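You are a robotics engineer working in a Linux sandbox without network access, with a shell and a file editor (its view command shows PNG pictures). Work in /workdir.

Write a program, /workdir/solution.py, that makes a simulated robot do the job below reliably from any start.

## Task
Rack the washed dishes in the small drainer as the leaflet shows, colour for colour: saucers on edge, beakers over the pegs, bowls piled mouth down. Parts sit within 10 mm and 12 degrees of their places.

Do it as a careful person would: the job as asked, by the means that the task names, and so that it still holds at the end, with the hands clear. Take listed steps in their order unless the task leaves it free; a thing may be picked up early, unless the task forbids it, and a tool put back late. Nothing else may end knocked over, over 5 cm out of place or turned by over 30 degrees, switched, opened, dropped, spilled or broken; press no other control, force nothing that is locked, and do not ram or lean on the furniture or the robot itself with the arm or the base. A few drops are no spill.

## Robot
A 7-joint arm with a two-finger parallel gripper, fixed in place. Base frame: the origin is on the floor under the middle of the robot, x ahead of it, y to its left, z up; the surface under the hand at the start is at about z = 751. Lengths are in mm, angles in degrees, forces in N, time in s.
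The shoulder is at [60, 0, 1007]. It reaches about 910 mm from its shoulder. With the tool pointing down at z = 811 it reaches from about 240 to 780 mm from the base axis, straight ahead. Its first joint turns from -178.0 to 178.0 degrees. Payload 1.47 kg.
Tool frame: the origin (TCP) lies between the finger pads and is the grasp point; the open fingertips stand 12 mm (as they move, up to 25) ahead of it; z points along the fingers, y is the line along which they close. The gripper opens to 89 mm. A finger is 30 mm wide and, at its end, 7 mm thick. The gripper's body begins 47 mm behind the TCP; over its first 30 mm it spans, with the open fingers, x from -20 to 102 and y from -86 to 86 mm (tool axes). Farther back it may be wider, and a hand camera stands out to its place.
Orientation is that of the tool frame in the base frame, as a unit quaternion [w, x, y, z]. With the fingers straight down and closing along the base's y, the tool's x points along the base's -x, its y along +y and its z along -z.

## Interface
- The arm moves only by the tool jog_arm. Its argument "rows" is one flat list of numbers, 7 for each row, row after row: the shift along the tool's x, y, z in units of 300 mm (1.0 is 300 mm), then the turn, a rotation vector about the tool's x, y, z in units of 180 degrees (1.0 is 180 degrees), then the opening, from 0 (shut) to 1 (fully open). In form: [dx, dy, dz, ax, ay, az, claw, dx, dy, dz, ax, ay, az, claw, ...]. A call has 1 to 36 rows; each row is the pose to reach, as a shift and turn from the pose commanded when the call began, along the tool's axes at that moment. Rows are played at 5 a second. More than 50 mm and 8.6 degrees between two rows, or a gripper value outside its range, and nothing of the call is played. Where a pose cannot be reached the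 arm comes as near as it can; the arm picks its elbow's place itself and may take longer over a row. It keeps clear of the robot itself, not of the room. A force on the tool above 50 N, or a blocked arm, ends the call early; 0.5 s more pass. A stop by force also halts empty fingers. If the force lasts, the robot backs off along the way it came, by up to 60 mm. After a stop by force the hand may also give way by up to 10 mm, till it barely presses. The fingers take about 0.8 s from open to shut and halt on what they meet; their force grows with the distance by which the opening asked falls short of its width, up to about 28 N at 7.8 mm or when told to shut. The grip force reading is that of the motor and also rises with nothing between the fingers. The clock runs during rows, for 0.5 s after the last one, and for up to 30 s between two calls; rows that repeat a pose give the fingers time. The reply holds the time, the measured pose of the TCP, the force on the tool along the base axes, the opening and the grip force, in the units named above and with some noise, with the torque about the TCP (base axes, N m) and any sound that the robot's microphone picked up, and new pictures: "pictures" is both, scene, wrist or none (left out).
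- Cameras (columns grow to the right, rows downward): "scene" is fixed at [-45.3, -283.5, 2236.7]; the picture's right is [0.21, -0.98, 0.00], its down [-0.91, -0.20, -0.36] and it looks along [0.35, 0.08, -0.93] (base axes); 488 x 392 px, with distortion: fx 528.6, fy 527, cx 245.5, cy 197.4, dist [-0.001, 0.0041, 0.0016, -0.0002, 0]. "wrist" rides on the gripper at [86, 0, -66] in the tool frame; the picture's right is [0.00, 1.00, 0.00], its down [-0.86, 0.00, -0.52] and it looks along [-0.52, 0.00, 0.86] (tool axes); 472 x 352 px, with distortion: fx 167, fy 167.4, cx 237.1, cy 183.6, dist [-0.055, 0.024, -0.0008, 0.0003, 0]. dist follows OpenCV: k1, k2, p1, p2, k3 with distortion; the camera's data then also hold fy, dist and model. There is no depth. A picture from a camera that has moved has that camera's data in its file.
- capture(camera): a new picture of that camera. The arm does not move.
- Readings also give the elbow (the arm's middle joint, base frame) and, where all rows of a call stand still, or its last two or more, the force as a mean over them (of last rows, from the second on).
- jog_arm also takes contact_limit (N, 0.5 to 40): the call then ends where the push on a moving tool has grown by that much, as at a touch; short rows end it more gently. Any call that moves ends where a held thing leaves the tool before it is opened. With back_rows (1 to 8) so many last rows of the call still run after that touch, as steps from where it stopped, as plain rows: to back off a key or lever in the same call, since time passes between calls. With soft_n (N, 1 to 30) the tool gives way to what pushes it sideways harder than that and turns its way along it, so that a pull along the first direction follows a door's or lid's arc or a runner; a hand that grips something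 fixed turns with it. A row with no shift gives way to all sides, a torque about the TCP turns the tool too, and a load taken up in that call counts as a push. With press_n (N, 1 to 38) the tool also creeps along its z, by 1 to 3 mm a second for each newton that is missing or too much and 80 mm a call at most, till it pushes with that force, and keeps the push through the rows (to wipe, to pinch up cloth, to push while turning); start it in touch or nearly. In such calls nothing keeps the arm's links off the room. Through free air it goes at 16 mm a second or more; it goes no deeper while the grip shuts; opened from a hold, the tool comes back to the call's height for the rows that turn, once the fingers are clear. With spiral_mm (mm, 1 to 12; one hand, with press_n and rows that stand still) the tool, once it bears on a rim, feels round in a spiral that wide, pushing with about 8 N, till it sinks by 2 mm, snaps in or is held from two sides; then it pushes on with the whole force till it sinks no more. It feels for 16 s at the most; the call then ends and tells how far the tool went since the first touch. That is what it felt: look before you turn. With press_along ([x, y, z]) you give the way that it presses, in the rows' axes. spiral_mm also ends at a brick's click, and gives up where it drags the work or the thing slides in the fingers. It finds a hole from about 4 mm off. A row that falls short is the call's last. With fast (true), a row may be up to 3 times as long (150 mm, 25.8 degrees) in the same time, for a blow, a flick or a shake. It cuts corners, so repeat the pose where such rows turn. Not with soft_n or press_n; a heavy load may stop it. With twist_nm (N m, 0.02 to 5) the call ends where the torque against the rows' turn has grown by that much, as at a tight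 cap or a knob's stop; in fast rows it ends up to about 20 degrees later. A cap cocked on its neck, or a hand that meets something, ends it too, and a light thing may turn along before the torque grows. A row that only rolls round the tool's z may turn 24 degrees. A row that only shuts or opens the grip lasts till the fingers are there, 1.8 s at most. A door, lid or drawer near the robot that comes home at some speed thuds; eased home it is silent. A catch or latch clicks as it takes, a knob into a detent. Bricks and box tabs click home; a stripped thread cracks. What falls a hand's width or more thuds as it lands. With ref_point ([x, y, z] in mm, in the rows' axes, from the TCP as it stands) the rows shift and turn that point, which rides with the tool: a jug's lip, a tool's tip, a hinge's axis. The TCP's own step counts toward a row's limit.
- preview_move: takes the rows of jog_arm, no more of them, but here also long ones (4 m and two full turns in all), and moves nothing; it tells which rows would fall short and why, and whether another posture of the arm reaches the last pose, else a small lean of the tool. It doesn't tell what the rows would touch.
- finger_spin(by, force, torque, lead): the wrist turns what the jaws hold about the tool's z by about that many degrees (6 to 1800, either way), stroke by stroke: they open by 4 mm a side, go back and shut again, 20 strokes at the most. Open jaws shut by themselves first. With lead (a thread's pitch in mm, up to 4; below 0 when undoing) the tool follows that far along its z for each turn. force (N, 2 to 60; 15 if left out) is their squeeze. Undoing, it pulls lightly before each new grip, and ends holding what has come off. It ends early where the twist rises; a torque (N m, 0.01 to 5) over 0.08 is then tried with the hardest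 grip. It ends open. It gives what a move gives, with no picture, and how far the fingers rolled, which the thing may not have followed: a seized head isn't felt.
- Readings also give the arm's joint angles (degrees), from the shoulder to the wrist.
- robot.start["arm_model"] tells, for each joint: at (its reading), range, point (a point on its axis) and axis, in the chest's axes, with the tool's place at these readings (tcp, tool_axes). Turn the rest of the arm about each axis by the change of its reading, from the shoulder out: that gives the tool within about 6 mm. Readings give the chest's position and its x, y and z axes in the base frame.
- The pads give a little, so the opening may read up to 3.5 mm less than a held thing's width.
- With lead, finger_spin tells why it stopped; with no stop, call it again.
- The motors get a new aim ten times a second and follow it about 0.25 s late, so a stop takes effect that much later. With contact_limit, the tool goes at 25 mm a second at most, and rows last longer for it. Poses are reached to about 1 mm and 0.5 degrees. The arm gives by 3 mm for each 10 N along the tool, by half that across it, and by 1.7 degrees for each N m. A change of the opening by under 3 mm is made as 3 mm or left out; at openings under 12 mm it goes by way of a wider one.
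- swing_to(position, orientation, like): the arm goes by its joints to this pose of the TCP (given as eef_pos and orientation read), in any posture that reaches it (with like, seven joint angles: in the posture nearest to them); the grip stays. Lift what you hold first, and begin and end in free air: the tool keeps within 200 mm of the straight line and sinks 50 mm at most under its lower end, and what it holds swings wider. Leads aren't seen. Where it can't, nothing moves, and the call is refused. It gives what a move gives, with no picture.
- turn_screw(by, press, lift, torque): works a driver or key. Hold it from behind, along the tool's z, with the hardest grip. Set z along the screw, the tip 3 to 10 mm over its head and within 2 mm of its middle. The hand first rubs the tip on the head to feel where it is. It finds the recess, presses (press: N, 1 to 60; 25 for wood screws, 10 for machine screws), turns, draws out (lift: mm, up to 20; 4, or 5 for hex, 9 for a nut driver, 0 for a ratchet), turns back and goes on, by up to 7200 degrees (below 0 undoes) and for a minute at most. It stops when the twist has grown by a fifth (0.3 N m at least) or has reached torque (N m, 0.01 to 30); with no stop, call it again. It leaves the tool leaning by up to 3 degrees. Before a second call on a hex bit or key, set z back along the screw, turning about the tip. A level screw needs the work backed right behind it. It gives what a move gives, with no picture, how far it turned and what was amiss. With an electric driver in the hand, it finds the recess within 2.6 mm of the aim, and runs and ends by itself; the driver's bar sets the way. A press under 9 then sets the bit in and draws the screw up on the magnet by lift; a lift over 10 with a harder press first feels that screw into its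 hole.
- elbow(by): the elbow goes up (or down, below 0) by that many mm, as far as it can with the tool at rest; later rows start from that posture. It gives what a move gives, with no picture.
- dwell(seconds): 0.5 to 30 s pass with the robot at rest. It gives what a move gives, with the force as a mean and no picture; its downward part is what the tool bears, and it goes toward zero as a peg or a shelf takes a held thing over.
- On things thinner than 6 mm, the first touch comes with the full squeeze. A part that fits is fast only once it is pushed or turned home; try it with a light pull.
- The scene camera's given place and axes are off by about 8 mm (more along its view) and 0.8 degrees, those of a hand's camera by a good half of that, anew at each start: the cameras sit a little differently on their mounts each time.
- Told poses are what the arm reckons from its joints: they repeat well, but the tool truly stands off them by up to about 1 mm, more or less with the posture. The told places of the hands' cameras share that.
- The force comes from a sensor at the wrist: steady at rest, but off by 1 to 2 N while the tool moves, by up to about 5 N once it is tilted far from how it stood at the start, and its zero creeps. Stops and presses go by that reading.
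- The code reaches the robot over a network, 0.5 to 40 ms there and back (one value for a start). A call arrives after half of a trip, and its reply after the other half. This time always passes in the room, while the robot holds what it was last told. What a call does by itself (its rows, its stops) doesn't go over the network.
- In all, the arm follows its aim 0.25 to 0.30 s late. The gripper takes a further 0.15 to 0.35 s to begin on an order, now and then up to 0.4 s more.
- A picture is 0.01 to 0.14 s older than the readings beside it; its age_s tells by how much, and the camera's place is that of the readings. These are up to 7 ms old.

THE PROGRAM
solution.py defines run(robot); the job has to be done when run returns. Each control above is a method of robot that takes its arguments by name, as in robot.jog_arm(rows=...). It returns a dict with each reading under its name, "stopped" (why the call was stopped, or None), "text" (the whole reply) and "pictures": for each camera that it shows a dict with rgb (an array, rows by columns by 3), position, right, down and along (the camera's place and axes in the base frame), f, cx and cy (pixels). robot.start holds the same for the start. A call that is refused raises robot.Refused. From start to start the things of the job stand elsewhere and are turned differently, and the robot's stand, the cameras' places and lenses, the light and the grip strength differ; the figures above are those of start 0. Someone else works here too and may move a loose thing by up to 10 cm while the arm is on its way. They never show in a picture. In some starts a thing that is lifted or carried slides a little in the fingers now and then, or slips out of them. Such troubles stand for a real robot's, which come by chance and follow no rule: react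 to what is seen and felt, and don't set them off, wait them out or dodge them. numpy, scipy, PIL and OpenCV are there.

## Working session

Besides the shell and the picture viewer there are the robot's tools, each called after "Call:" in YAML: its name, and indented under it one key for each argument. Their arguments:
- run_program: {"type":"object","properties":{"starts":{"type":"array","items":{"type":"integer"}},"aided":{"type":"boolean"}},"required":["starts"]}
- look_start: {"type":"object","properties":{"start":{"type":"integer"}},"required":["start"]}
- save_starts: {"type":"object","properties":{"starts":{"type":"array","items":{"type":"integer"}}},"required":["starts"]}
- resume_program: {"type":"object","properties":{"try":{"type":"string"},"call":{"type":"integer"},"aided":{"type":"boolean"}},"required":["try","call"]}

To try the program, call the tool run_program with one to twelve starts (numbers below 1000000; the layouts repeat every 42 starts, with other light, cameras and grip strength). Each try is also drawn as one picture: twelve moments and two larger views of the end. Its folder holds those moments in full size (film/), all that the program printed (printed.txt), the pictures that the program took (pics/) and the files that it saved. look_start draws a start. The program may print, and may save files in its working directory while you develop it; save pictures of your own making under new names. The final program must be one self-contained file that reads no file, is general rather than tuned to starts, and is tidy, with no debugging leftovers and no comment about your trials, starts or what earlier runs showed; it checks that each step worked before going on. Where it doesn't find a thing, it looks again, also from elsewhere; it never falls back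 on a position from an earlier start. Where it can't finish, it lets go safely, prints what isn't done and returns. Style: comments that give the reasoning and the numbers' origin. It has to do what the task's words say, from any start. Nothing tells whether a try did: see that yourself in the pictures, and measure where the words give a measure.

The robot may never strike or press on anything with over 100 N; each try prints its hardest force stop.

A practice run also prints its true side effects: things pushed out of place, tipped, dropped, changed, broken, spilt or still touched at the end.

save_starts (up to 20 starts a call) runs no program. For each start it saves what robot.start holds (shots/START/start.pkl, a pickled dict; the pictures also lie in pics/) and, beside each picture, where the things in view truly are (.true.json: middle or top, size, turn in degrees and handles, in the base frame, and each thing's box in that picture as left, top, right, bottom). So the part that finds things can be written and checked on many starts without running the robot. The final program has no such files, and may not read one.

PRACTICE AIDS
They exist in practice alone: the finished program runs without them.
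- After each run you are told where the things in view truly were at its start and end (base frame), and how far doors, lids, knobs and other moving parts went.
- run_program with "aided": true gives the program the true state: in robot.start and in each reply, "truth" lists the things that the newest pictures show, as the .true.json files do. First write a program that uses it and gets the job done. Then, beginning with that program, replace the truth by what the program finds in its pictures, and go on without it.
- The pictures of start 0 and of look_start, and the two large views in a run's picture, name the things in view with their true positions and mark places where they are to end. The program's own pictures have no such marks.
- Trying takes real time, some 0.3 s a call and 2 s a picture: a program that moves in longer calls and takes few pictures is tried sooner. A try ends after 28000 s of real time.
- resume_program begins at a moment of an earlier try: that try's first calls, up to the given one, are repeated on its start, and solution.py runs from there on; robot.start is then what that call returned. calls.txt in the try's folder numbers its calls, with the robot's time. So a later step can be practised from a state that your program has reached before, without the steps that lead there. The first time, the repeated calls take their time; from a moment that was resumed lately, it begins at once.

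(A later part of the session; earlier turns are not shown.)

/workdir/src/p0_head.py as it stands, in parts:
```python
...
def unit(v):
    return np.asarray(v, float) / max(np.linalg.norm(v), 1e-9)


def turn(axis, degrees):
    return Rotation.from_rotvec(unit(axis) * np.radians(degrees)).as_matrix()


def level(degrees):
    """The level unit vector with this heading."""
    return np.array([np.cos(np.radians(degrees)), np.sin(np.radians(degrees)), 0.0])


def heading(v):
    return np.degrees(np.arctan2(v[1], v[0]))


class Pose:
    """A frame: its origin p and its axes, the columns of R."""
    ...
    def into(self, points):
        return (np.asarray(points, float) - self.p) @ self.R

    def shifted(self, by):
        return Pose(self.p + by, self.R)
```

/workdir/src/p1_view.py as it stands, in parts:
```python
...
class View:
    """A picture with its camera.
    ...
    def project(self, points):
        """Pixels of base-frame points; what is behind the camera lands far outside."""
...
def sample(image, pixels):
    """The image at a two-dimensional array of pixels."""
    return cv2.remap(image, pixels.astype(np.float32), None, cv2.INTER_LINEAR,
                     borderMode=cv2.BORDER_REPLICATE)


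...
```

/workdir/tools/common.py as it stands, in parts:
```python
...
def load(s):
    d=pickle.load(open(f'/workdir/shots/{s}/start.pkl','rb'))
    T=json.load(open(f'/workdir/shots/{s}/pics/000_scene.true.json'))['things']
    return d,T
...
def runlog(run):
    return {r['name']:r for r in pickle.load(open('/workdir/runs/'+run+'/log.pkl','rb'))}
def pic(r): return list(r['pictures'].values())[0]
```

View /workdir/v/a.png

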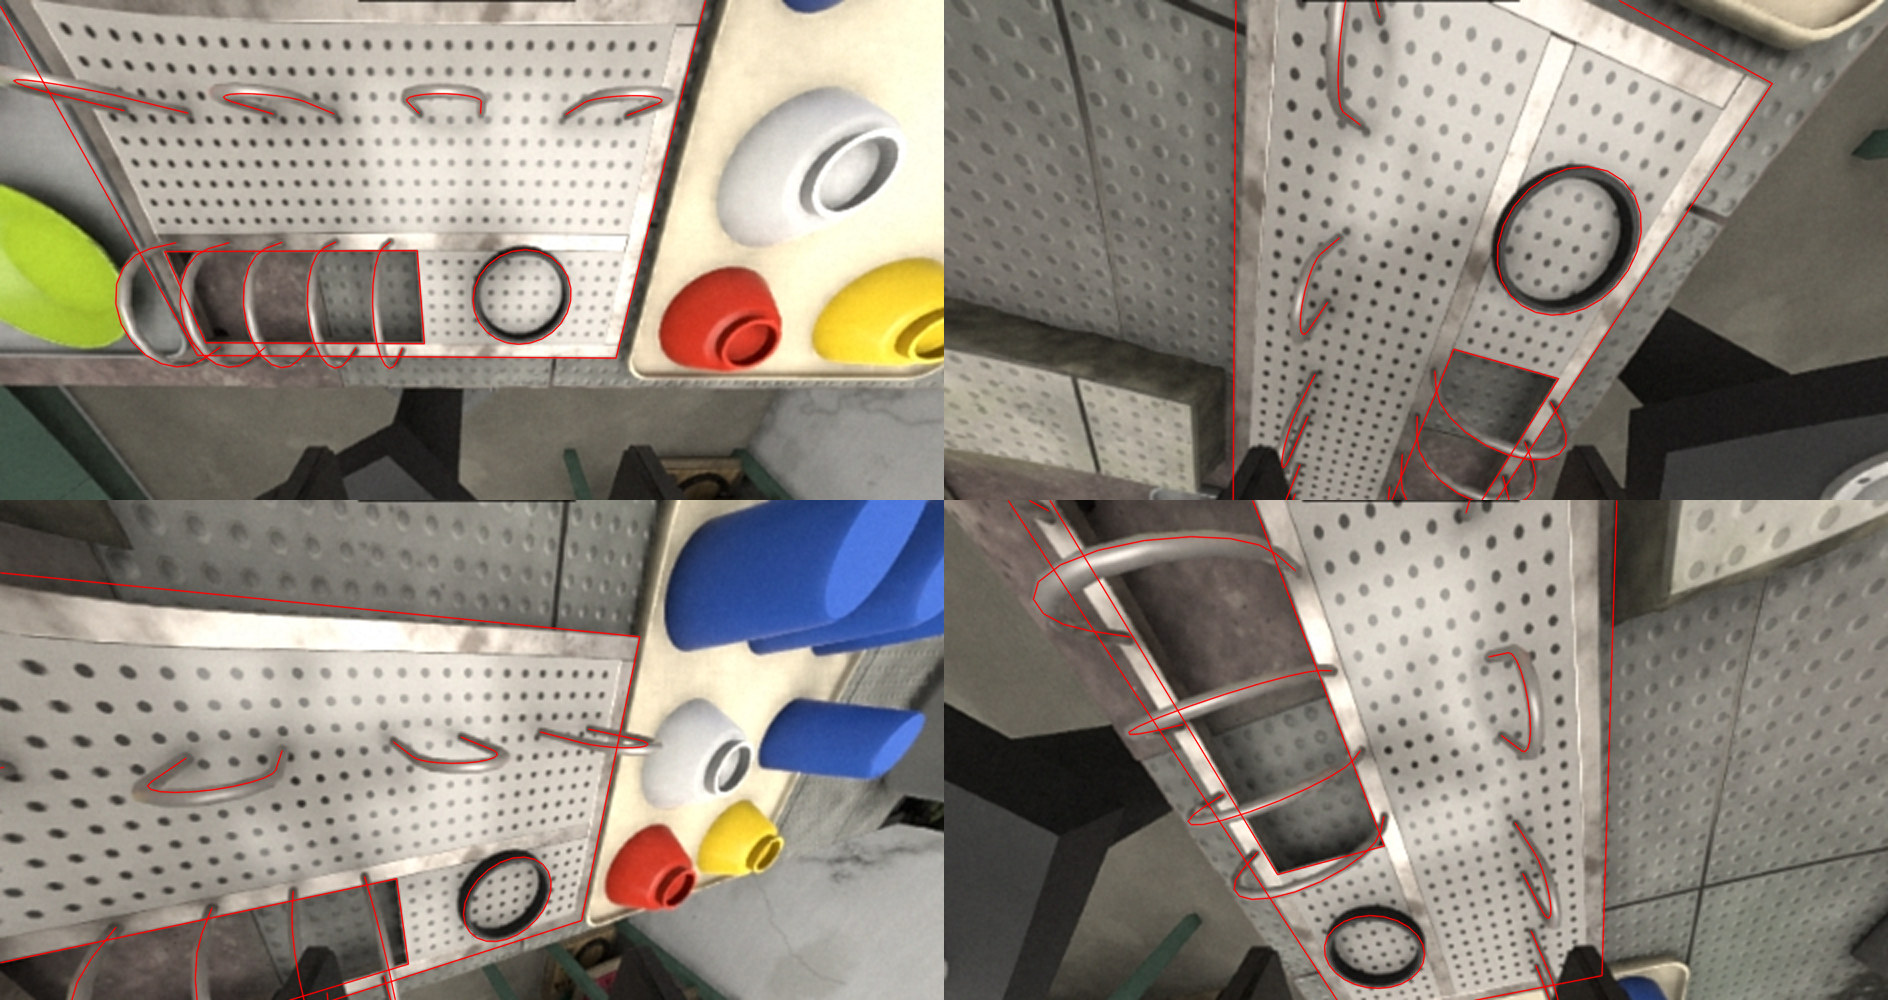

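```bash
cd /workdir; cat > tools/prof.py <<'E'
from common import *
exec(open('/workdir/src/p0_head.py').read()+open('/workdir/src/p1_view.py').read())
C=pickle.load(open('/workdir/v/cal.pkl','rb'))
L=runlog('006_start11');L5=runlog('005_start11');d,T=load(11)
m=C[11][2].copy();v=View(pic(L5['d0']));m[:3]+=v.told.R.T@np.array([0,0,-7.4])
def carve(views,c,z0,feat,zs):
    # largest circle about the axis that stays inside the colour, at each height
    out=[]
    for z in zs:
        rs=[]
        for v in views:
            f=feat(v.rgb);side=unit(np.cross(c-v.eye.p,Z));rr=[]
            for sg in (1,-1):
                h=heading(side*sg);R=np.arange(5,70,.1)
                P=np.array([c[0],c[1],z0+z])+R[:,None,None]*np.array([level(h+a) for a in range(-45,46,3)])
                s=sample(f,v.project(P)).min(1)
                rr.append(R[np.argmax(s<0)])
            rs.append(round(float(np.mean(rr)),1))
        out.append((z,*rs))
    return out
th={t['name']+str(i):t for i,t in enumerate(T)};print(list(th))
ch=lambda w,k:(lambda I:(I@np.float32(w))/(I.max(2)+10)-k)
print(carve([View(pic(L['ss2']),m)],np.array(T[1]['centre']),757.5,ch([1,-1,0],.3),np.arange(0,27,2).tolist()))
print(carve([View(pic(L['bs1']),m)],np.array(T[11]['centre']),757.5,ch([.5,.5,-1],.35),np.arange(0,49,2).tolist()))
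print(carve([View(pic(L['bs2']),m)],np.array(T[8]['centre']),757.5,ch([-.5,-.5,1],.3),[1,5,10,20,40,60,70,74,76,78,80]))
E
python3 tools/prof.py
```

```text
['small steel drainer0', 'orange saucer1', 'green saucer2', 'orange saucer3', 'green saucer4', 'blue beaker5', 'blue beaker6', 'blue beaker7', 'blue beaker8', 'white dip bowl9', 'red dip bowl10', 'yellow dip bowl11', 'grey tray12']
[(0, 31.8), (2, 37.1), (4, 39.8), (6, 41.2), (8, 42.4), (10, 43.0), (12, 44.5), (14, 45.6), (16, 46.9), (18, 48.2), (20, 49.7), (22, 52.6), (24, 58.1), (26, 39.5)]
[(0, 45.5), (2, 44.9), (4, 44.0), (6, 43.0), (8, 42.0), (10, 41.1), (12, 40.1), (14, 39.2), (16, 38.4), (18, 37.4), (20, 36.3), (22, 35.5), (24, 5.0), (26, 5.0), (28, 5.0), (30, 5.0), (32, 5.0), (34, 5.0), (36, 5.0), (38, 5.0), (40, 19.9), (42, 19.9), (44, 19.9), (46, 18.9), (48, 10.8)]
[(1, 22.9), (5, 24.7), (10, 26.5), (20, 32.4), (40, 37.8), (60, 36.4), (70, 26.7), (74, 25.8), (76, 25.3), (78, 23.9), (80, 13.4)]
```

```bash
cd /workdir; cat >> tools/prof.py <<'E'
ims=[]
for n,t in (('ss2',T[1]),('ss1',T[2]),('ss0',T[2])):
    v=View(pic(L[n]),m);c=np.array([*t['centre'][:2],757.5]);side=unit(np.cross(c-v.eye.p,Z));print(v.eye.p-c)
    dist=np.linalg.norm((c-v.eye.p)[:2]);a=np.degrees(np.arcsin(50/dist))
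    row=[]
    for u,rr in ((turn(Z,a)@-side,np.arange(64,0,-1/8)),(turn(Z,-a)@side,np.arange(0,64,1/8))):
        P=c+rr[None,:,None]*u+np.arange(30,-3,-1/8)[:,None,None]*Z
        row.append(cv2.remap(v.rgb,v.project(P).astype(np.float32),None,cv2.INTER_CUBIC))
    ims.append(np.hstack(row))
cv2.imwrite('/workdir/v/a.png',np.clip(np.vstack(ims)*1.5,0,255)[:,:,::-1])
E
python3 tools/prof.py | tail -3
```

```text
[-120.25198299  -17.29612274   18.06784517]
[-121.45733547  -17.87339132   18.86774818]
[-130.85508534   52.31771175   19.26838394][ WARN:0@0.779] global loadsave.cpp:1063 imwrite_ Unsupported depth image for selected encoder is fallbacked to CV_8U.
```

View /workdir/v/a.png

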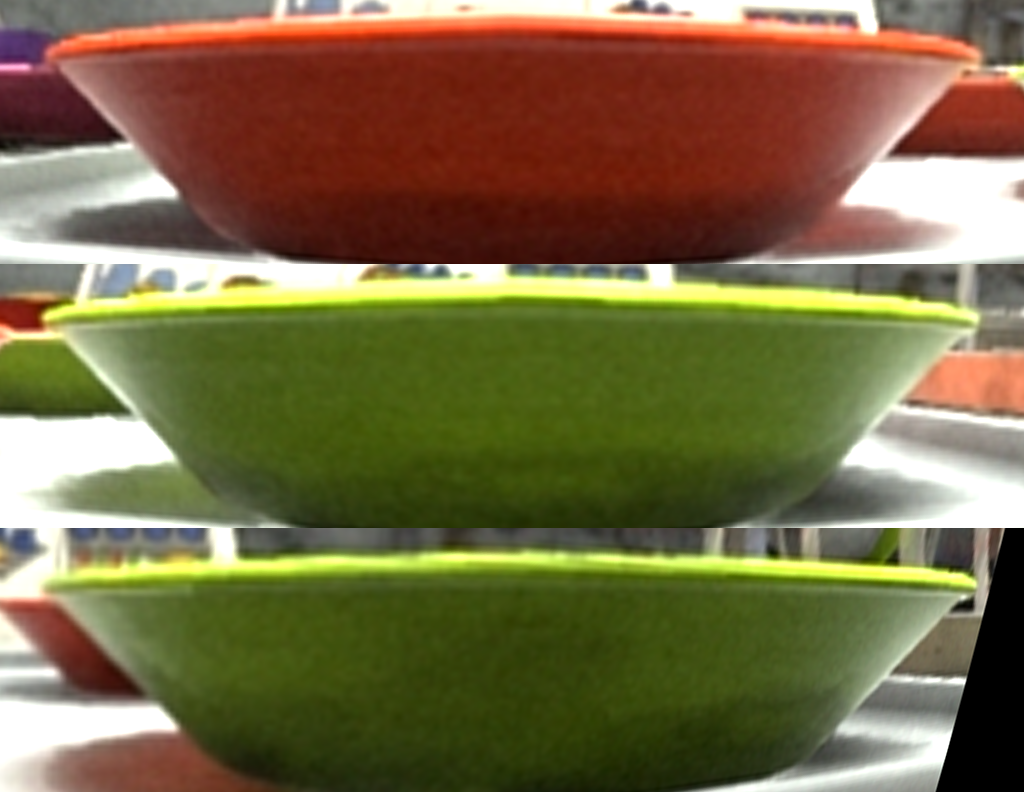

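```bash
cd /workdir
cat > src/p3_arm.py <<'E'


# ---------------------------------------------------------------- the arm

FULL_GAP = 88.9
DOWN = np.diag([1.0, -1.0, -1.0])  # fingers down, camera on the far side: the wrist's mid-range


def tip_ahead(gap):
    """How far the fingertips stand ahead of the TCP.

    They swing on 55 mm links, which gives the stated 12 mm open and 25 mm at most.
    """
    return np.sqrt(55 ** 2 - (gap / 2 - 9) ** 2) - 30


def tipping(a, b):
    """The rotation vector of the shortest turn from direction a to direction b."""
    across = np.cross(a, b)
    return unit(across) * np.arctan2(np.linalg.norm(across), a @ b)


def angle_between(a, b):
    return np.degrees(np.arccos(np.clip(unit(a) @ unit(b), -1, 1)))


def tool_axes(z, x):
    """Tool axes with the fingers along z and the camera as near toward x as can be."""
    z = unit(z)
    y = unit(np.cross(z, x))
    return np.column_stack([np.cross(y, z), y, z])


class Setback(Exception):
    """A step didn't work out; the job looks at things afresh and tries again."""


class Kinematics:
    """The arm's own model, to choose poses that it reaches with room to spare."""

    def __init__(self, start):
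        model = start["arm_model"]
        chest = Pose(start["chest position"], np.transpose(start["chest axes"]))
        self.at = np.array(model["at"])
        self.range = np.array(model["range"])
        self.points = chest.out(model["point"])
        self.axes = np.array([chest.R @ unit(axis) for axis in model["axis"]])
        self.tool = Pose(chest.out(model["tcp"]), chest.R @ np.transpose(model["tool_axes"]))
        self.shoulder = self.points[0]

    def forward(self, joints):
        """The tool's pose, and a point and the axis of each joint."""
        turns = Rotation.from_rotvec(self.axes * np.radians(joints - self.at)[:, None]).as_matrix()
        link, points, axes = Pose(np.zeros(3), np.eye(3)), [], []
        for point, axis, R in zip(self.points, self.axes, turns):
            points.append(link.out(point))
            axes.append(link.R @ axis)
            link = Pose(link.out(point - R @ point), link.R @ R)
        return Pose(link.out(self.tool.p), link.R @ self.tool.R), np.array(points), np.array(axes)

    def posture(self, pose):
        """Joint angles for a pose with the elbow up (third joint at 0), or None."""
        wrist = pose.p - 200 * pose.R[:, 2] - self.shoulder
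        roll = (heading(wrist) - heading(pose.R[:, 0]) + 180) % 360 - 180
        joints = np.array([heading(wrist), 10, 0, 100, 0, 60, roll])
        for _ in range(40):
            tool, points, axes = self.forward(joints)
            miss = np.r_[(pose.p - tool.p) / 300,
                         Rotation.from_matrix(pose.R @ tool.R.T).as_rotvec()]
            if np.linalg.norm(miss) < 2e-3:
                joints[6] = (joints[6] + 180) % 360 - 180
                return joints
            J = np.vstack([np.cross(axes, tool.p - points).T / 300, axes.T])
            J[:, 2] = 0
            change = J.T @ np.linalg.solve(J @ J.T + 1e-3 * np.eye(6), miss)
            joints += np.degrees(change) * min(1, 0.4 / np.abs(change).max())
        return None

    def spare(self, pose):
        """Degrees that the tightest joint has left at a pose; below 0 if out of reach."""
        joints = self.posture(pose)
        if joints is None:
            return -90.0
        # The arm is at full stretch with its fourth joint near 20, short of that joint's end.
        return min(np.min(joints - self.range[:, 0]), np.min(self.range[:, 1] - joints),
                   joints[3] - 25)


class Arm:
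    """Moves given as base-frame poses, on top of jog_arm's relative rows."""

    def __init__(self, robot):
        self.robot = robot
        self.model = Kinematics(robot.start)
        self.opening = robot.start["finger_gap"]
        self._take(robot.start)
        self.aim = self.pose

    def _take(self, reply):
        self.reading = reply
        self.gap = reply["finger_gap"]
        self.pose = Pose(reply["eef_pos"],
                         Rotation.from_quat(np.roll(reply["orientation"], -1)).as_matrix())

    def _play(self, poses, **options):
        """Play poses as rows. True if the arm got through them."""
        for first in range(0, len(poses), 36):
            chunk, rows = poses[first:first + 36], []
            for pose in chunk:
                rotation = Rotation.from_matrix(self.aim.R.T @ pose.R).as_rotvec()
                rows += [*self.aim.into(pose.p) / 300, *rotation / np.pi,
                         np.clip(self.opening / FULL_GAP, 0, 1)]
            self._take(self.robot.jog_arm(rows=[float(value) for value in rows], **options))
            # Rows count from the commanded pose, which isn't told. After a
            # whole call it is the last row, give or take what the reading
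            # shows; after a stop the reading is all there is.
            miss = self.pose.p - chunk[-1].p
            twist = Rotation.from_matrix(chunk[-1].R.T @ self.pose.R).as_rotvec()
            if (self.reading["stopped"] or np.linalg.norm(miss) > 5
                    or np.linalg.norm(twist) > np.radians(3)):
                self.aim = self.pose
                return False
            self.aim = Pose(chunk[-1].p + 0.4 * miss,
                            chunk[-1].R @ Rotation.from_rotvec(0.4 * twist).as_matrix())
        return True

    def _split(self, pose):
        """Bearing from the shoulder, lean and spin: blending these never winds the wrist up."""
        bearing = heading(pose.p - self.model.shoulder)
        R = turn(Z, -bearing) @ pose.R
        lean = tipping(-Z, R[:, 2])
        spin = heading(Rotation.from_rotvec(-lean).apply(R[:, 0]))
        return np.r_[pose.p, bearing, lean, spin]

    def _line(self, start, end, step):
        """Rows from start to end, step mm and 7 degrees apart at most, eased at both ends."""
        a, b = self._split(start), self._split(end)

        def blend(share):
            v = a + (b - a) * share
            return Pose(v[:3], turn(Z, v[3]) @ Rotation.from_rotvec(v[4:7]).as_matrix()
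                        @ turn(Z, v[7]) @ DOWN)

        marks = Rotation.from_matrix([blend(share).R for share in np.linspace(0, 1, 9)])
        turning = 8 * np.degrees((marks[:-1].inv() * marks[1:]).magnitude().max())
        count = int(1.35 * max(np.linalg.norm(end.p - start.p) / step, turning / 7)) + 1
        shares = np.arange(1, count + 1) / count
        return [blend(s - 0.35 * np.sin(2 * np.pi * s) / (2 * np.pi)) for s in shares]

    def reach(self, *way, step=40, rest=0, **options):
        """Go through the poses in straight lines. True if nothing stopped the arm."""
        poses = []
        for start, end in zip((self.aim, *way), way):
            poses += self._line(start, end, step)
        return self._play(poses + poses[-1:] * rest, **options)

    def move(self, *way, **options):
        if not self.reach(*way, **options):
            raise Setback(self.reading["stopped"] or "the arm fell short of its aim")

    def grip(self, opening):
        """Set the fingers; the repeated rows cover their late start."""
        self.opening = opening
        self._play([self.aim] * 3)

    def swing(self, pose):
        """Go to a pose by the joints, into the elbow-up posture."""
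        joints = self.model.posture(pose)
        if joints is None:
            raise Setback("no posture reaches that pose")
        try:
            self._take(self.robot.swing_to(
                position=pose.p.tolist(), like=joints.tolist(),
                orientation=np.roll(Rotation.from_matrix(pose.R).as_quat(), 1).tolist()))
        except self.robot.Refused as refusal:
            raise Setback(str(refusal)) from refusal
        self.aim = self.pose
E
cat > tools/spy.py <<'E'


# ---- development wrapper
import pickle as _pk
class _Spy:
    def __init__(s,robot):
        s._r=robot;s.start=robot.start;s.Refused=robot.Refused;s.log=[dict(robot.start,name='0',call='start')];s.n=0;s.f=open('trace.txt','w')
    def __getattr__(s,k):
        f=getattr(s._r,k)
        def g(**kw):
            r=f(**kw);s.n+=1
            s.log.append(dict(r,name=str(s.n),call=k,kw=kw))
            if 'eef_pos' in r:
                ex=[l for l in r['text'].split('\n') if l.split(':')[0] not in ('time_s','eef_pos','orientation','contact_force','moment','finger_gap','finger_force','joint angles','elbow','chest position','chest axes') and not l.startswith('joints allow') and 'mean' not in l]
                print(s.n,k[:5],len(kw.get('rows',[]))//7,'t',r['time_s'],r['eef_pos'],'F',r['contact_force'],'gap',r['finger_gap'],r['finger_force'],'J',[int(j) for j in r['joint angles']],r['stopped'] or '',*[e for e in ex if not r['stopped'] or r['stopped'] not in e],file=s.f,flush=True)
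            else: print(s.n,k,kw.get('camera'),file=s.f,flush=True)
            return r
        return g
_run=run
_print=print
def run(robot):
    global SPY,print
    SPY=_Spy(robot)
    def print(*a,**k):
        if 'file' not in k: _print('   #',*a,file=SPY.f,flush=True)
        _print(*a,**k)
    try: _run(SPY)
    finally: _pk.dump(SPY.log,open('log.pkl','wb'))
def dbg(*a): _print('   .',*a,file=SPY.f,flush=True)
E
cat > tools/x2.py <<'E'

def run(robot):
    A=Arm(robot);T=robot.start['truth'];sh=A.model.shoulder
    dr=T[0];D=Pose([*dr['centre'][:2],dr['foot_top_z'][0]+24.3],turn(Z,dr['yaw']))
    fl=D.p[2]-19.8
    def snap(name):
        r=robot.capture(camera='wrist')
        dbg(name,[(t['name'][:9],D.into(t['centre']).round().tolist(),t['tilt']) for t in r['truth'] if name in t['name']])
    A.swing(Pose(D.out([60,-60,240]),D.R@turn(Z,90)@DOWN))
    def radial(p,lean): return Pose(p,turn(Z,heading(p-sh))@turn(Y,-lean)@DOWN)
    def at(P,z): return Pose([*P.p[:2],D.p[2]+z],P.R)
    B=[t for t in T if 'beaker' in t['name']]
    for t,x in zip(B,(-129,-43,43,129)):
        c=np.array([*t['centre'][:2],fl+78-33])
        for lean in (0,10,20,30,40):
            G=radial(c,lean);G=G.shifted(-G.R[:,2]*tip_ahead(59))
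            if A.model.spare(at(G,160))>15: break
        dbg('lean',lean)
        A.opening=76;A.move(at(A.aim,130),at(G,110),rest=1);snap('beaker')
        A.move(G,contact_limit=5);A.grip(0);A.move(G.shifted(25*Z),rest=1);snap('beaker')
        P=radial(D.out([x,56,45]),lean);P=P.shifted(-P.R[:,2]*tip_ahead(59))
        A.move(at(G,160),at(P,160),P.shifted(72*Z),rest=1);snap('beaker')
        A.reach(P.shifted(-6*Z),contact_limit=4);dbg('dz',A.pose.p-P.p)
        A.grip(76);A.move(at(P,125),rest=1);snap('beaker')
    for k,n in enumerate(('white','red','yellow')):
        t=[t for t in T if n+' dip' in t['name']][0]
        G=radial(np.array([*t['centre'][:2],fl+38+tip_ahead(40)]),0)
        A.opening=52;A.move(at(A.aim,130),at(G,130),G.shifted(30*Z),rest=1);snap(n+' dip')
        A.reach(G.shifted(-8*Z),contact_limit=3,step=2);dbg('touch',A.pose.p-G.p)
        A.move(G);A.grip(0);A.move(G.shifted(25*Z),rest=1);snap(n+' dip')
        P=radial(D.out([92,-54,38+tip_ahead(40)+9*k]),0)
        A.move(at(G,135),at(P,135),rest=1);snap(n+' dip')
        A.reach(P.shifted(-10*Z),contact_limit=4);dbg('dz',A.pose.p-P.p)
        A.grip(56);A.move(at(P,135),rest=1);snap('dip')
    S=[t for t in T if 'saucer' in t['name']]
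    sl=np.radians(47.5)
    def grasp(c,n,u,depth=19):
        w=u*np.cos(sl)+n*np.sin(sl);inner=n*np.cos(sl)-u*np.sin(sl)
        rim=c+u*56.8+n*(24-12.5)
        return Pose(rim+w*(24.5-depth),np.column_stack([np.cross(inner,-w),inner,-w]))
    for t,x in zip(S,(-133,-95,-57,-19)):
        c=np.array([*t['centre'][:2],fl+12.5])
        best=[(min(25,A.model.spare(grasp(c,Z,D.R@level(a))))-abs(a+135)/20,a) for a in range(-225,-44,15)]
        a=max(best)[1];dbg('azimuth',a,np.round(best).tolist())
        G=grasp(c,Z,D.R@level(a));pre=G.shifted(-G.R[:,2]*35)
        A.opening=18;A.move(at(A.aim,180),at(pre,180),pre,rest=1);snap('saucer')
        A.move(G,contact_limit=5);A.grip(0);A.move(G.shifted(35*Z),rest=1);snap('saucer')
        P=grasp(D.out([x,-58,45.5]),D.R@X,Z);dbg('spare',A.model.spare(P),A.model.spare(P.shifted(130*Z)))
        A.move(at(G,180),P.shifted(130*Z),P.shifted(85*Z),rest=1);snap('saucer')
        A.reach(P.shifted(-8*Z),contact_limit=4);dbg('dz',A.pose.p-P.p);snap('saucer')
        A.grip(18);A.move(A.aim.shifted(-P.R[:,2]*40),rest=1,step=15);snap('saucer')
    A.move(at(A.aim,220),Pose(D.out([-40,-60,220]),D.R@turn(Z,90)@DOWN));snap('saucer')
E
cat src/p0_head.py src/p1_view.py src/p3_arm.py tools/x2.py tools/spy.py > solution.py
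```

```text
(no output)
```

Call:
run_program:
  starts: [8,0]
  aided: true

```text
start 8: the program ran to its end; ended at 253 s after 142 calls; force stops 0; side effects: none; picture: runs/008_start8/film.png
truly, at the start (base frame, mm): small steel drainer middle [335.0, 405.0, 796.0], turned -33.0 degrees; orange saucer middle [-20.0, 593.0, 768.0], turned -33.0 degrees; green saucer middle [97.0, 516.0, 768.0], turned 7.0 degrees; orange saucer middle [178.0, 639.0, 768.0], turned 47.0 degrees; green saucer middle [61.0, 716.0, 768.0], turned 87.0 degrees; blue beaker middle [613.0, 384.0, 794.0], turned -33.0 degrees; blue beaker middle [687.0, 336.0, 794.0], turned -8.0 degrees; blue beaker middle [761.0, 288.0, 794.0], turned 17.0 degrees; blue beaker middle [706.0, 204.0, 794.0], turned 42.0 degrees; white dip bowl middle [577.0, 277.0, 778.0], turned -33.0 degrees; red dip bowl middle [509.0, 195.0, 778.0], turned -33.0 degrees; yellow dip bowl middle [624.0, 127.0, 778.0], turned -33.0 degrees; grey tray middle [79.0, 616.0, 758.0], turned -33.0 degrees
truly, at the end (base frame, mm): small steel drainer middle [335.0, 405.0, 796.0], turned -33.0 degrees; orange saucer middle [189.0, 432.0, 820.0], turned -123.0 degrees; green saucer middle [221.0, 410.0, 820.0], turned -106.0 degrees; orange saucer middle [253.0, 390.0, 820.0], turned 57.0 degrees; green saucer middle [284.0, 369.0, 820.0], turned 56.0 degrees; blue beaker middle [258.0, 524.0, 814.0], turned -3.0 degrees; blue beaker middle [330.0, 476.0, 814.0], turned 24.0 degrees; blue beaker middle [402.0, 428.0, 814.0], turned 46.0 degrees; blue beaker middle [474.0, 382.0, 814.0], turned 65.0 degrees; white dip bowl middle [383.0, 309.0, 798.0], turned -17.0 degrees; red dip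 bowl middle [382.0, 310.0, 811.0], turned -13.0 degrees; yellow dip bowl middle [383.0, 310.0, 824.0], turned -2.0 degrees; grey tray middle [79.0, 616.0, 758.0], turned -33.0 degrees

start 0: the program ran to its end; ended at 259 s after 142 calls; force stops 0; side effects: none; picture: runs/008_start0/film.png
truly, at the start (base frame, mm): small steel drainer middle [364.0, -153.0, 796.0], turned -101.0 degrees; orange saucer middle [402.0, 247.0, 768.0], turned -101.0 degrees; green saucer middle [375.0, 109.0, 768.0], turned -61.0 degrees; orange saucer middle [520.0, 81.0, 768.0], turned -21.0 degrees; green saucer middle [547.0, 219.0, 768.0], turned 19.0 degrees; blue beaker middle [456.0, -431.0, 795.0], turned -102.0 degrees; blue beaker middle [438.0, -517.0, 795.0], turned -77.0 degrees; blue beaker middle [419.0, -603.0, 795.0], turned -52.0 degrees; blue beaker middle [321.0, -582.0, 795.0], turned -27.0 degrees; white dip bowl middle [343.0, -435.0, 779.0], turned -102.0 degrees; red dip bowl middle [242.0, -400.0, 779.0], turned -102.0 degrees; yellow dip bowl middle [219.0, -533.0, 779.0], turned -102.0 degrees; cream tray middle [330.0, -493.0, 758.0], turned -102.0 degrees
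truly, at the end (base frame, mm): small steel drainer middle [364.0, -153.0, 796.0], turned -101.0 degrees; orange saucer middle [333.0, -9.0, 819.0], turned 171.0 degrees; green saucer middle [325.0, -46.0, 820.0], turned -175.0 degrees; orange saucer middle [318.0, -83.0, 820.0], turned -11.0 degrees; green saucer middle [312.0, -120.0, 820.0], turned -11.0 degrees; blue beaker middle [444.0, -38.0, 815.0], turned -60.0 degrees; blue beaker middle [427.0, -122.0, 815.0], turned -41.0 degrees; blue beaker middle [412.0, -207.0, 815.0], turned -24.0 degrees; blue beaker middle [395.0, -290.0, 815.0], turned -2.0 degrees; white dip bowl middle [296.0, -234.0, 799.0], turned -85.0 degrees; red dip bowl middle [309.0, -435.0, 779.0], turned -102.0 degrees; yellow dip bowl middle [295.0, -234.0, 812.0], turned -74.0 degrees; grey tray middle [461.0, 164.0, 758.0], turned -101.0 degrees
```

```bash
cd /workdir; f=runs/008_start8/trace.txt; (sed -n 2,17p $f; echo ...; grep -A17 -m1 'red dip' $f; echo ...; tail -22 $f) | cut -c1-260; grep -E 'dz|touch \[|lean|azim' $f runs/008_start0/trace.txt -h | cut -c1-60 | tr '\n' ';'; grep -A12 -m1 'red dip' runs/008_start0/trace.txt | cut -c1-170
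```

```text
   . lean 0
2 jog_a 15 t 6.0 [611.3, 383.0, 884.4] F [0.1, 0.2, -0.6] gap 75.9 0.1 J [38, 46, -5, 63, 3, 70, -1] 
3 capture wrist
   . beaker [('blue beak', [245.0, 134.0, 19.0], 180), ('blue beak', [333.0, 134.0, 19.0], 180), ('blue beak', [421.0, 134.0, 19.0], 180), ('blue beak', [421.0, 33.0, 19.0], 180)]
4 jog_a 3 t 9.1 [612.2, 383.6, 821.0] F [0.1, 0.2, 0.1] gap 75.9 0.0 J [37, 49, -5, 67, 4, 62, -2] 
5 jog_a 3 t 10.9 [612.4, 383.7, 820.8] F [0.1, 0.1, 0.0] gap 57.6 28.1 J [37, 49, -5, 67, 4, 62, -2] 
6 jog_a 2 t 11.9 [612.7, 383.8, 846.8] F [-0.1, 0.1, -0.5] gap 57.6 27.5 J [37, 48, -5, 66, 4, 66, -2] 
7 capture wrist
   . beaker [('blue beak', [245.0, 134.0, 45.0], 180), ('blue beak', [333.0, 134.0, 19.0], 180), ('blue beak', [421.0, 134.0, 19.0], 180), ('blue beak', [421.0, 33.0, 19.0], 180)]
8 jog_a 18 t 16.1 [257.2, 522.4, 913.5] F [0.2, 0.5, 0.1] gap 56.3 25.7 J [62, 19, 8, 100, -3, 60, 2] 
9 capture wrist
   . beaker [('blue beak', [-130.0, 56.0, 111.0], 180), ('blue beak', [333.0, 134.0, 19.0], 180), ('blue beak', [421.0, 134.0, 19.0], 180), ('blue beak', [421.0, 33.0, 19.0], 180)]
10 jog_a 3 t 20.0 [257.4, 522.7, 842.3] F [-0.1, 0.0, 0.5] gap 56.3 25.2 J [61, 25, 8, 105, -4, 50, 2] stopped in row 3: the force on the tool changed by as much as was asked; the commanded pose now lies on the row's line, as far along as the tool got
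   . dz [0.0887173  0.47601268 0.96324854]
11 jog_a 3 t 21.5 [257.4, 522.7, 842.3] F [0.0, -0.1, -0.1] gap 75.7 0.0 J [61, 25, 8, 104, -4, 50, 2] 
12 jog_a 3 t 22.7 [257.7, 521.8, 900.3] F [0.4, 0.2, -0.2] gap 75.7 0.1 J [61, 20, 9, 102, -3, 57, 2] 
...
   . dip [('white dip', [93.0, -54.0, 23.0], 180), ('red dip b', [260.0, -81.0, 3.0], 180), ('yellow di', [394.0, -76.0, 3.0], 180)]
63 jog_a 10 t 110.1 [509.0, 194.5, 848.0] F [-0.1, 0.1, 0.0] gap 51.9 0.1 J [27, 12, -4, 122, 1, 45, 0] 
64 capture wrist
   . red dip [('red dip b', [260.0, -81.0, 3.0], 180)]
65 jog_a 26 t 115.8 [508.8, 194.7, 812.5] F [-0.2, 0.3, -0.2] gap 52.4 0.3 J [27, 16, -4, 123, 1, 39, -1] stopped in row 26: the force on the tool changed by as much as was asked; the commanded pose now lies on the row's line, as far along as the tool got
   . touch [-0.2        -0.3        -4.88877434]
66 jog_a 1 t 116.6 [509.3, 195.0, 816.8] F [0.3, 0.8, -0.1] gap 51.9 0.0 J [27, 16, -4, 123, 1, 40, -1] 
67 jog_a 3 t 118.3 [509.3, 195.0, 817.1] F [0.2, 0.7, 0.0] gap 39.6 28.3 J [27, 16, -4, 123, 1, 40, -1] 
68 jog_a 2 t 119.3 [509.3, 195.3, 843.1] F [-0.4, 0.5, -0.7] gap 39.6 28.2 J [27, 13, -4, 122, 1, 44, 0] 
69 capture wrist
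   . red dip [('red dip b', [260.0, -81.0, 29.0], 180)]
70 jog_a 10 t 121.9 [382.1, 309.3, 910.1] F [0.1, 0.2, -0.6] gap 39.6 27.7 J [37, 0, 6, 127, 0, 53, 0] 
71 capture wrist
   . red dip [('red dip b', [92.0, -55.0, 96.0], 180)]
72 jog_a 3 t 125.3 [382.8, 310.3, 850.0] F [0.3, 0.2, 0.4] gap 39.6 28.3 J [36, 5, 7, 131, -1, 43, 1] stopped in row 3: the force on the tool changed by as much as was asked; the commanded pose now lies on the row's line, as far along as the tool got
   . dz [0.05281564 0.69500189 3.81122566]
73 jog_a 3 t 126.8 [382.8, 310.3, 850.0] F [0.3, 0.3, -0.2] gap 55.7 0.0 J [36, 5, 7, 131, -1, 43, 1] 
74 jog_a 4 t 128.2 [382.1, 308.8, 910.5] F [-0.3, 0.3, -0.4] gap 55.7 0.1 J [36, 0, 7, 127, 0, 53, 0] 
...
129 capture wrist
   . saucer [('orange sa', [-137.0, -57.0, 45.0], 90), ('green sau', [-98.0, -58.0, 45.0], 88), ('orange sa', [-61.0, -57.0, 45.0], 90), ('green sau', [-399.0, 112.0, -7.0], 0)]
130 jog_a 2 t 233.4 [7.6, 688.5, 783.8] F [0.1, 0.0, 0.5] gap 18.0 0.1 J [91, 55, 20, 75, -69, 64, 26] 
131 jog_a 3 t 234.9 [7.1, 688.8, 784.7] F [1.5, 2.0, 2.7] gap 5.3 26.3 J [92, 55, 20, 75, -69, 64, 26] 
132 jog_a 3 t 236.1 [7.5, 688.6, 817.7] F [0.1, 0.6, -0.1] gap 5.3 26.7 J [91, 51, 21, 75, -67, 65, 24] 
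133 capture wrist
   . saucer [('orange sa', [-137.0, -57.0, 45.0], 90), ('green sau', [-98.0, -58.0, 45.0], 88), ('orange sa', [-61.0, -57.0, 45.0], 90), ('green sau', [-400.0, 111.0, 25.0], 1)]
   . spare 57.59602513021575 65.62572286211069
134 jog_a 29 t 242.5 [300.4, 359.0, 966.8] F [-0.5, 0.3, -1.0] gap 5.3 26.3 J [22, 4, 12, 118, 42, 81, -38] 
135 capture wrist
   . saucer [('orange sa', [-137.0, -57.0, 45.0], 90), ('green sau', [-98.0, -58.0, 45.0], 88), ('orange sa', [-61.0, -57.0, 45.0], 90), ('green sau', [-22.0, -57.0, 132.0], 91)]
136 jog_a 4 t 247.0 [300.4, 358.7, 879.8] F [0.0, 0.5, -0.2] gap 5.3 26.6 J [23, 13, 13, 123, 43, 70, -45] stopped in row 4: the force on the tool changed by as much as was asked; the commanded pose now lies on the row's line, as far along as the tool got
   . dz [-0.12173712  0.46662527 -1.51574614]
137 capture wrist
   . saucer [('orange sa', [-137.0, -57.0, 45.0], 90), ('green sau', [-98.0, -58.0, 45.0], 88), ('orange sa', [-61.0, -57.0, 45.0], 90), ('green sau', [-22.0, -58.0, 45.0], 91)]
138 jog_a 3 t 248.6 [300.4, 358.7, 879.8] F [-0.3, 0.5, -0.7] gap 18.0 0.1 J [23, 13, 13, 123, 43, 70, -45] 
139 jog_a 5 t 250.2 [325.5, 342.1, 906.8] F [-0.4, 0.1, -0.6] gap 18.0 0.0 J [20, 12, 11, 119, 41, 76, -44] 
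140 capture wrist
   . saucer [('orange sa', [-137.0, -57.0, 45.0], 90), ('green sau', [-98.0, -58.0, 45.0], 88), ('orange sa', [-61.0, -57.0, 45.0], 90), ('green sau', [-23.0, -58.0, 45.0], 89)]
141 jog_a 13 t 253.4 [269.0, 376.3, 996.0] F [0.1, 0.0, -0.1] gap 18.0 0.0 J [30, -9, 28, 121, 5, 67, 0] 
142 capture wrist
   . saucer [('orange sa', [-137.0, -57.0, 45.0], 90), ('green sau', [-98.0, -58.0, 45.0], 88), ('orange sa', [-61.0, -57.0, 45.0], 90), ('green sau', [-23.0, -58.0, 45.0], 89)]
   . lean 0;   . dz [0.0887173  0.47601268 0.96324854];   . lean 10;   . dz [ 1.1637606   0.29330223 -0.01715594];   . lean 20;   . dz [0.72100601 0.08109428 1.43191988];   . lean 0;   . dz [0.11171077 0.29288371 1.46324854];   . touch [-0.1         0.1        -4.68877434];   . dz [0.15281564 0.09500189 0.51122566];   . touch [-0.2        -0.3        -4.88877434];   . dz [0.05281564 0.69500189 3.81122566];   . touch [ 0.9        -0.3        -4.18877434];   . dz [ 4.52815640e-01 -4.99810956e-03  8.21122566e+00];   . azimuth -135 [[-94.0, -225.0], [-94.0, -210.0], [-93.0,;   . dz [ 0.28670762  1.17777528 -0.91574614];   . azimuth -135 [[-94.0, -225.0], [-94.0, -210.0], [20.0, ;   . dz [-0.28277396 -0.02594139 -1.91574614];   . azimuth -135 [[-94.0, -225.0], [-94.0, -210.0], [-93.0,;   . dz [-0.15225554  0.87034194 -1.71574614];   . azimuth -120 [[-94.0, -225.0], [-94.0, -210.0], [-93.0,;   . dz [-0.12173712  0.46662527 -1.51574614];   . lean 0;   . dz [ 0.21451732 -0.54460292  1.06324854];   . lean 0;   . dz [ 0.62409093 -0.32466515  0.86324854];   . lean 10;   . dz [ 0.78487375 -0.55249422 -0.01715594];   . lean 0;   . dz [ 1.34323813 -0.58478959 -0.23675146];   . touch [ 0.1         0.2        -4.68877434];   . dz [-0.63770452 -0.09398487 -0.58877434];   . touch [ 0.6        -0.1        -7.88877434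];   . dz [-0.23770452  0.60601513 -8.98877434];   . touch [ 0.6        -0.2        -4.88877434];   . dz [ 1.36229548 -0.39398487 -5.28877434];   . azimuth -135 [[20.0, -225.0], [21.0, -210.0], [22.0, -1;   . dz [ 0.32481902  0.24589859 -1.61574614];   . azimuth -135 [[20.0, -225.0], [21.0, -210.0], [22.0, -1;   . dz [-0.52443916  0.04773157 -1.21574614];   . azimuth -135 [[20.0, -225.0], [21.0, -210.0], [22.0, -1;   . dz [ 0.22630266  1.34956454 -2.31574614];   . azimuth -135 [[-94.0, -225.0], [-94.0, -210.0], [-93.0,;   . dz [ 0.57704449 -0.14860249 -0.91574614];   . dip [('white dip', [92.0, -54.0, 24.0], 180), ('red dip b', [266.0, -73.0, 4.0], 180), ('yellow di', [401.0, -70.0, 4.0], 180)]
63 jog_a 10 t 112.8 [242.2, -400.1, 848.3] F [0.4, -0.3, -0.1] gap 52.6 0.1 J [-40, 4, -24, 133, 2, 42, -2] 
64 capture wrist
   . red dip [('red dip b', [284.0, -12.0, 4.0], 180)]
65 jog_a 26 t 118.6 [242.6, -400.1, 809.5] F [-0.1, -0.1, -0.1] gap 52.6 0.1 J [-41, 10, -23, 134, 6, 36, -4] 
   . touch [ 0.6        -0.1        -7.88877434]
66 jog_a 1 t 119.4 [242.5, -399.4, 817.5] F [0.1, -0.2, -0.3] gap 52.6 0.1 J [-41, 9, -24, 134, 5, 37, -4] 
67 jog_a 3 t 121.3 [242.6, -400.3, 817.6] F [0.4, -0.2, -0.3] gap 0.0 21.4 J [-41, 9, -24, 134, 5, 37, -4] 
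68 jog_a 2 t 122.3 [241.5, -400.3, 842.7] F [0.2, -0.4, -0.1] gap 0.0 22.2 J [-40, 5, -24, 133, 3, 41, -2] 
69 capture wrist
   . red dip [('red dip b', [287.0, -0.0, 4.0], 180)]
70 jog_a 10 t 124.9 [293.2, -232.9, 910.7] F [0.5, -0.3, 0.0] gap 0.0 21.4 J [-31, -24, -13, 149, -6, 54, 5] 
71 capture wrist
```

View /workdir/runs/008_start8/film.png

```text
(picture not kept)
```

```bash
cd /workdir
python3 - <<'E'
s=open('tools/x2.py').read()
s=s.replace("""        dbg(name,[""","""        global TR;TR=r['truth']
        dbg(name,[""")
s=s.replace("    B=[t for t in T","""    def lost(e):
        dbg('LOST',e);robot.dwell(seconds=2);snap('e');r=robot.capture(camera='scene')
        dbg('AFTER',[(t['name'][:9],D.into(t['centre']).round().tolist(),t['tilt']) for t in r['truth'] if 'tilt' in t])
    def fresh(t):
        return min([u for u in TR if u['name']==t['name']] or [t],key=lambda u:np.linalg.norm(np.subtract(u['centre'],t['centre'])))
    class Moved(Exception): pass
    def still(t):
        if np.linalg.norm(np.subtract(fresh(t)['centre'],t['centre']))>2:
            robot.dwell(seconds=2);snap(t['name']);dbg('MOVED',t['name'],D.into(t['centre']).round(),D.into(fresh(t)['centre']).round());t.update(fresh(t));raise Moved
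    def attempt(f,*a):
        for _ in range(3):
            try: return f(*a)
            except Moved: pass
            except Setback as e: lost(e);return
    B=[t for t in T""")
s=s.replace("    for t,x in zip(B,(-129,-43,43,129)):","    def beaker(t,x):").replace("    for k,n in enumerate(('white','red','yellow')):","    for t,x in zip(B,(-129,-43,43,129)): attempt(beaker,t,x)\n    def bowl(k,n):")
s=s.replace("    S=[t for","    for k,n in enumerate(('white','red','yellow')): attempt(bowl,k,n)\n    S=[t for").replace("    for t,x in zip(S,(-133,-95,-57,-19)):","    def saucer(t,x):").replace("    A.move(at(A.aim,220)","    for t,x in zip(S,(-130,-92,-54,-16)): attempt(saucer,t,x)\n    A.move(at(A.aim,220)")
s=s.replace("at(G,110),rest=1);snap('beaker')","at(G,110),rest=1);snap('beaker');still(t)").replace("G.shifted(30*Z),rest=1);snap(n+' dip')","G.shifted(30*Z),rest=1);snap(n+' dip');still(t)").replace("pre,rest=1);snap('saucer')","pre,rest=1);snap('saucer');still(t)").replace("+9*k","+13*k").replace(",np.round(best).tolist())",")")
s=s.replace("A.reach(G.shifted(-8*Z),contact_limit=3,step=2);dbg('touch',A.pose.p-G.p)","pass")
open('tools/x2.py','w').write(s)
s=open('tools/spy.py').read()
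s=s.replace("r['stopped'] or '',","(r['stopped'] or '').replace('the force on the tool changed by as much as was asked; the commanded pose now lies on the row\\'s line, as far along as the tool got','TOUCH'),")
open('tools/spy.py','w').write(s)
E
cat src/p0_head.py src/p1_view.py src/p3_arm.py tools/x2.py tools/spy.py > solution.py
```

```text
(no output)
```

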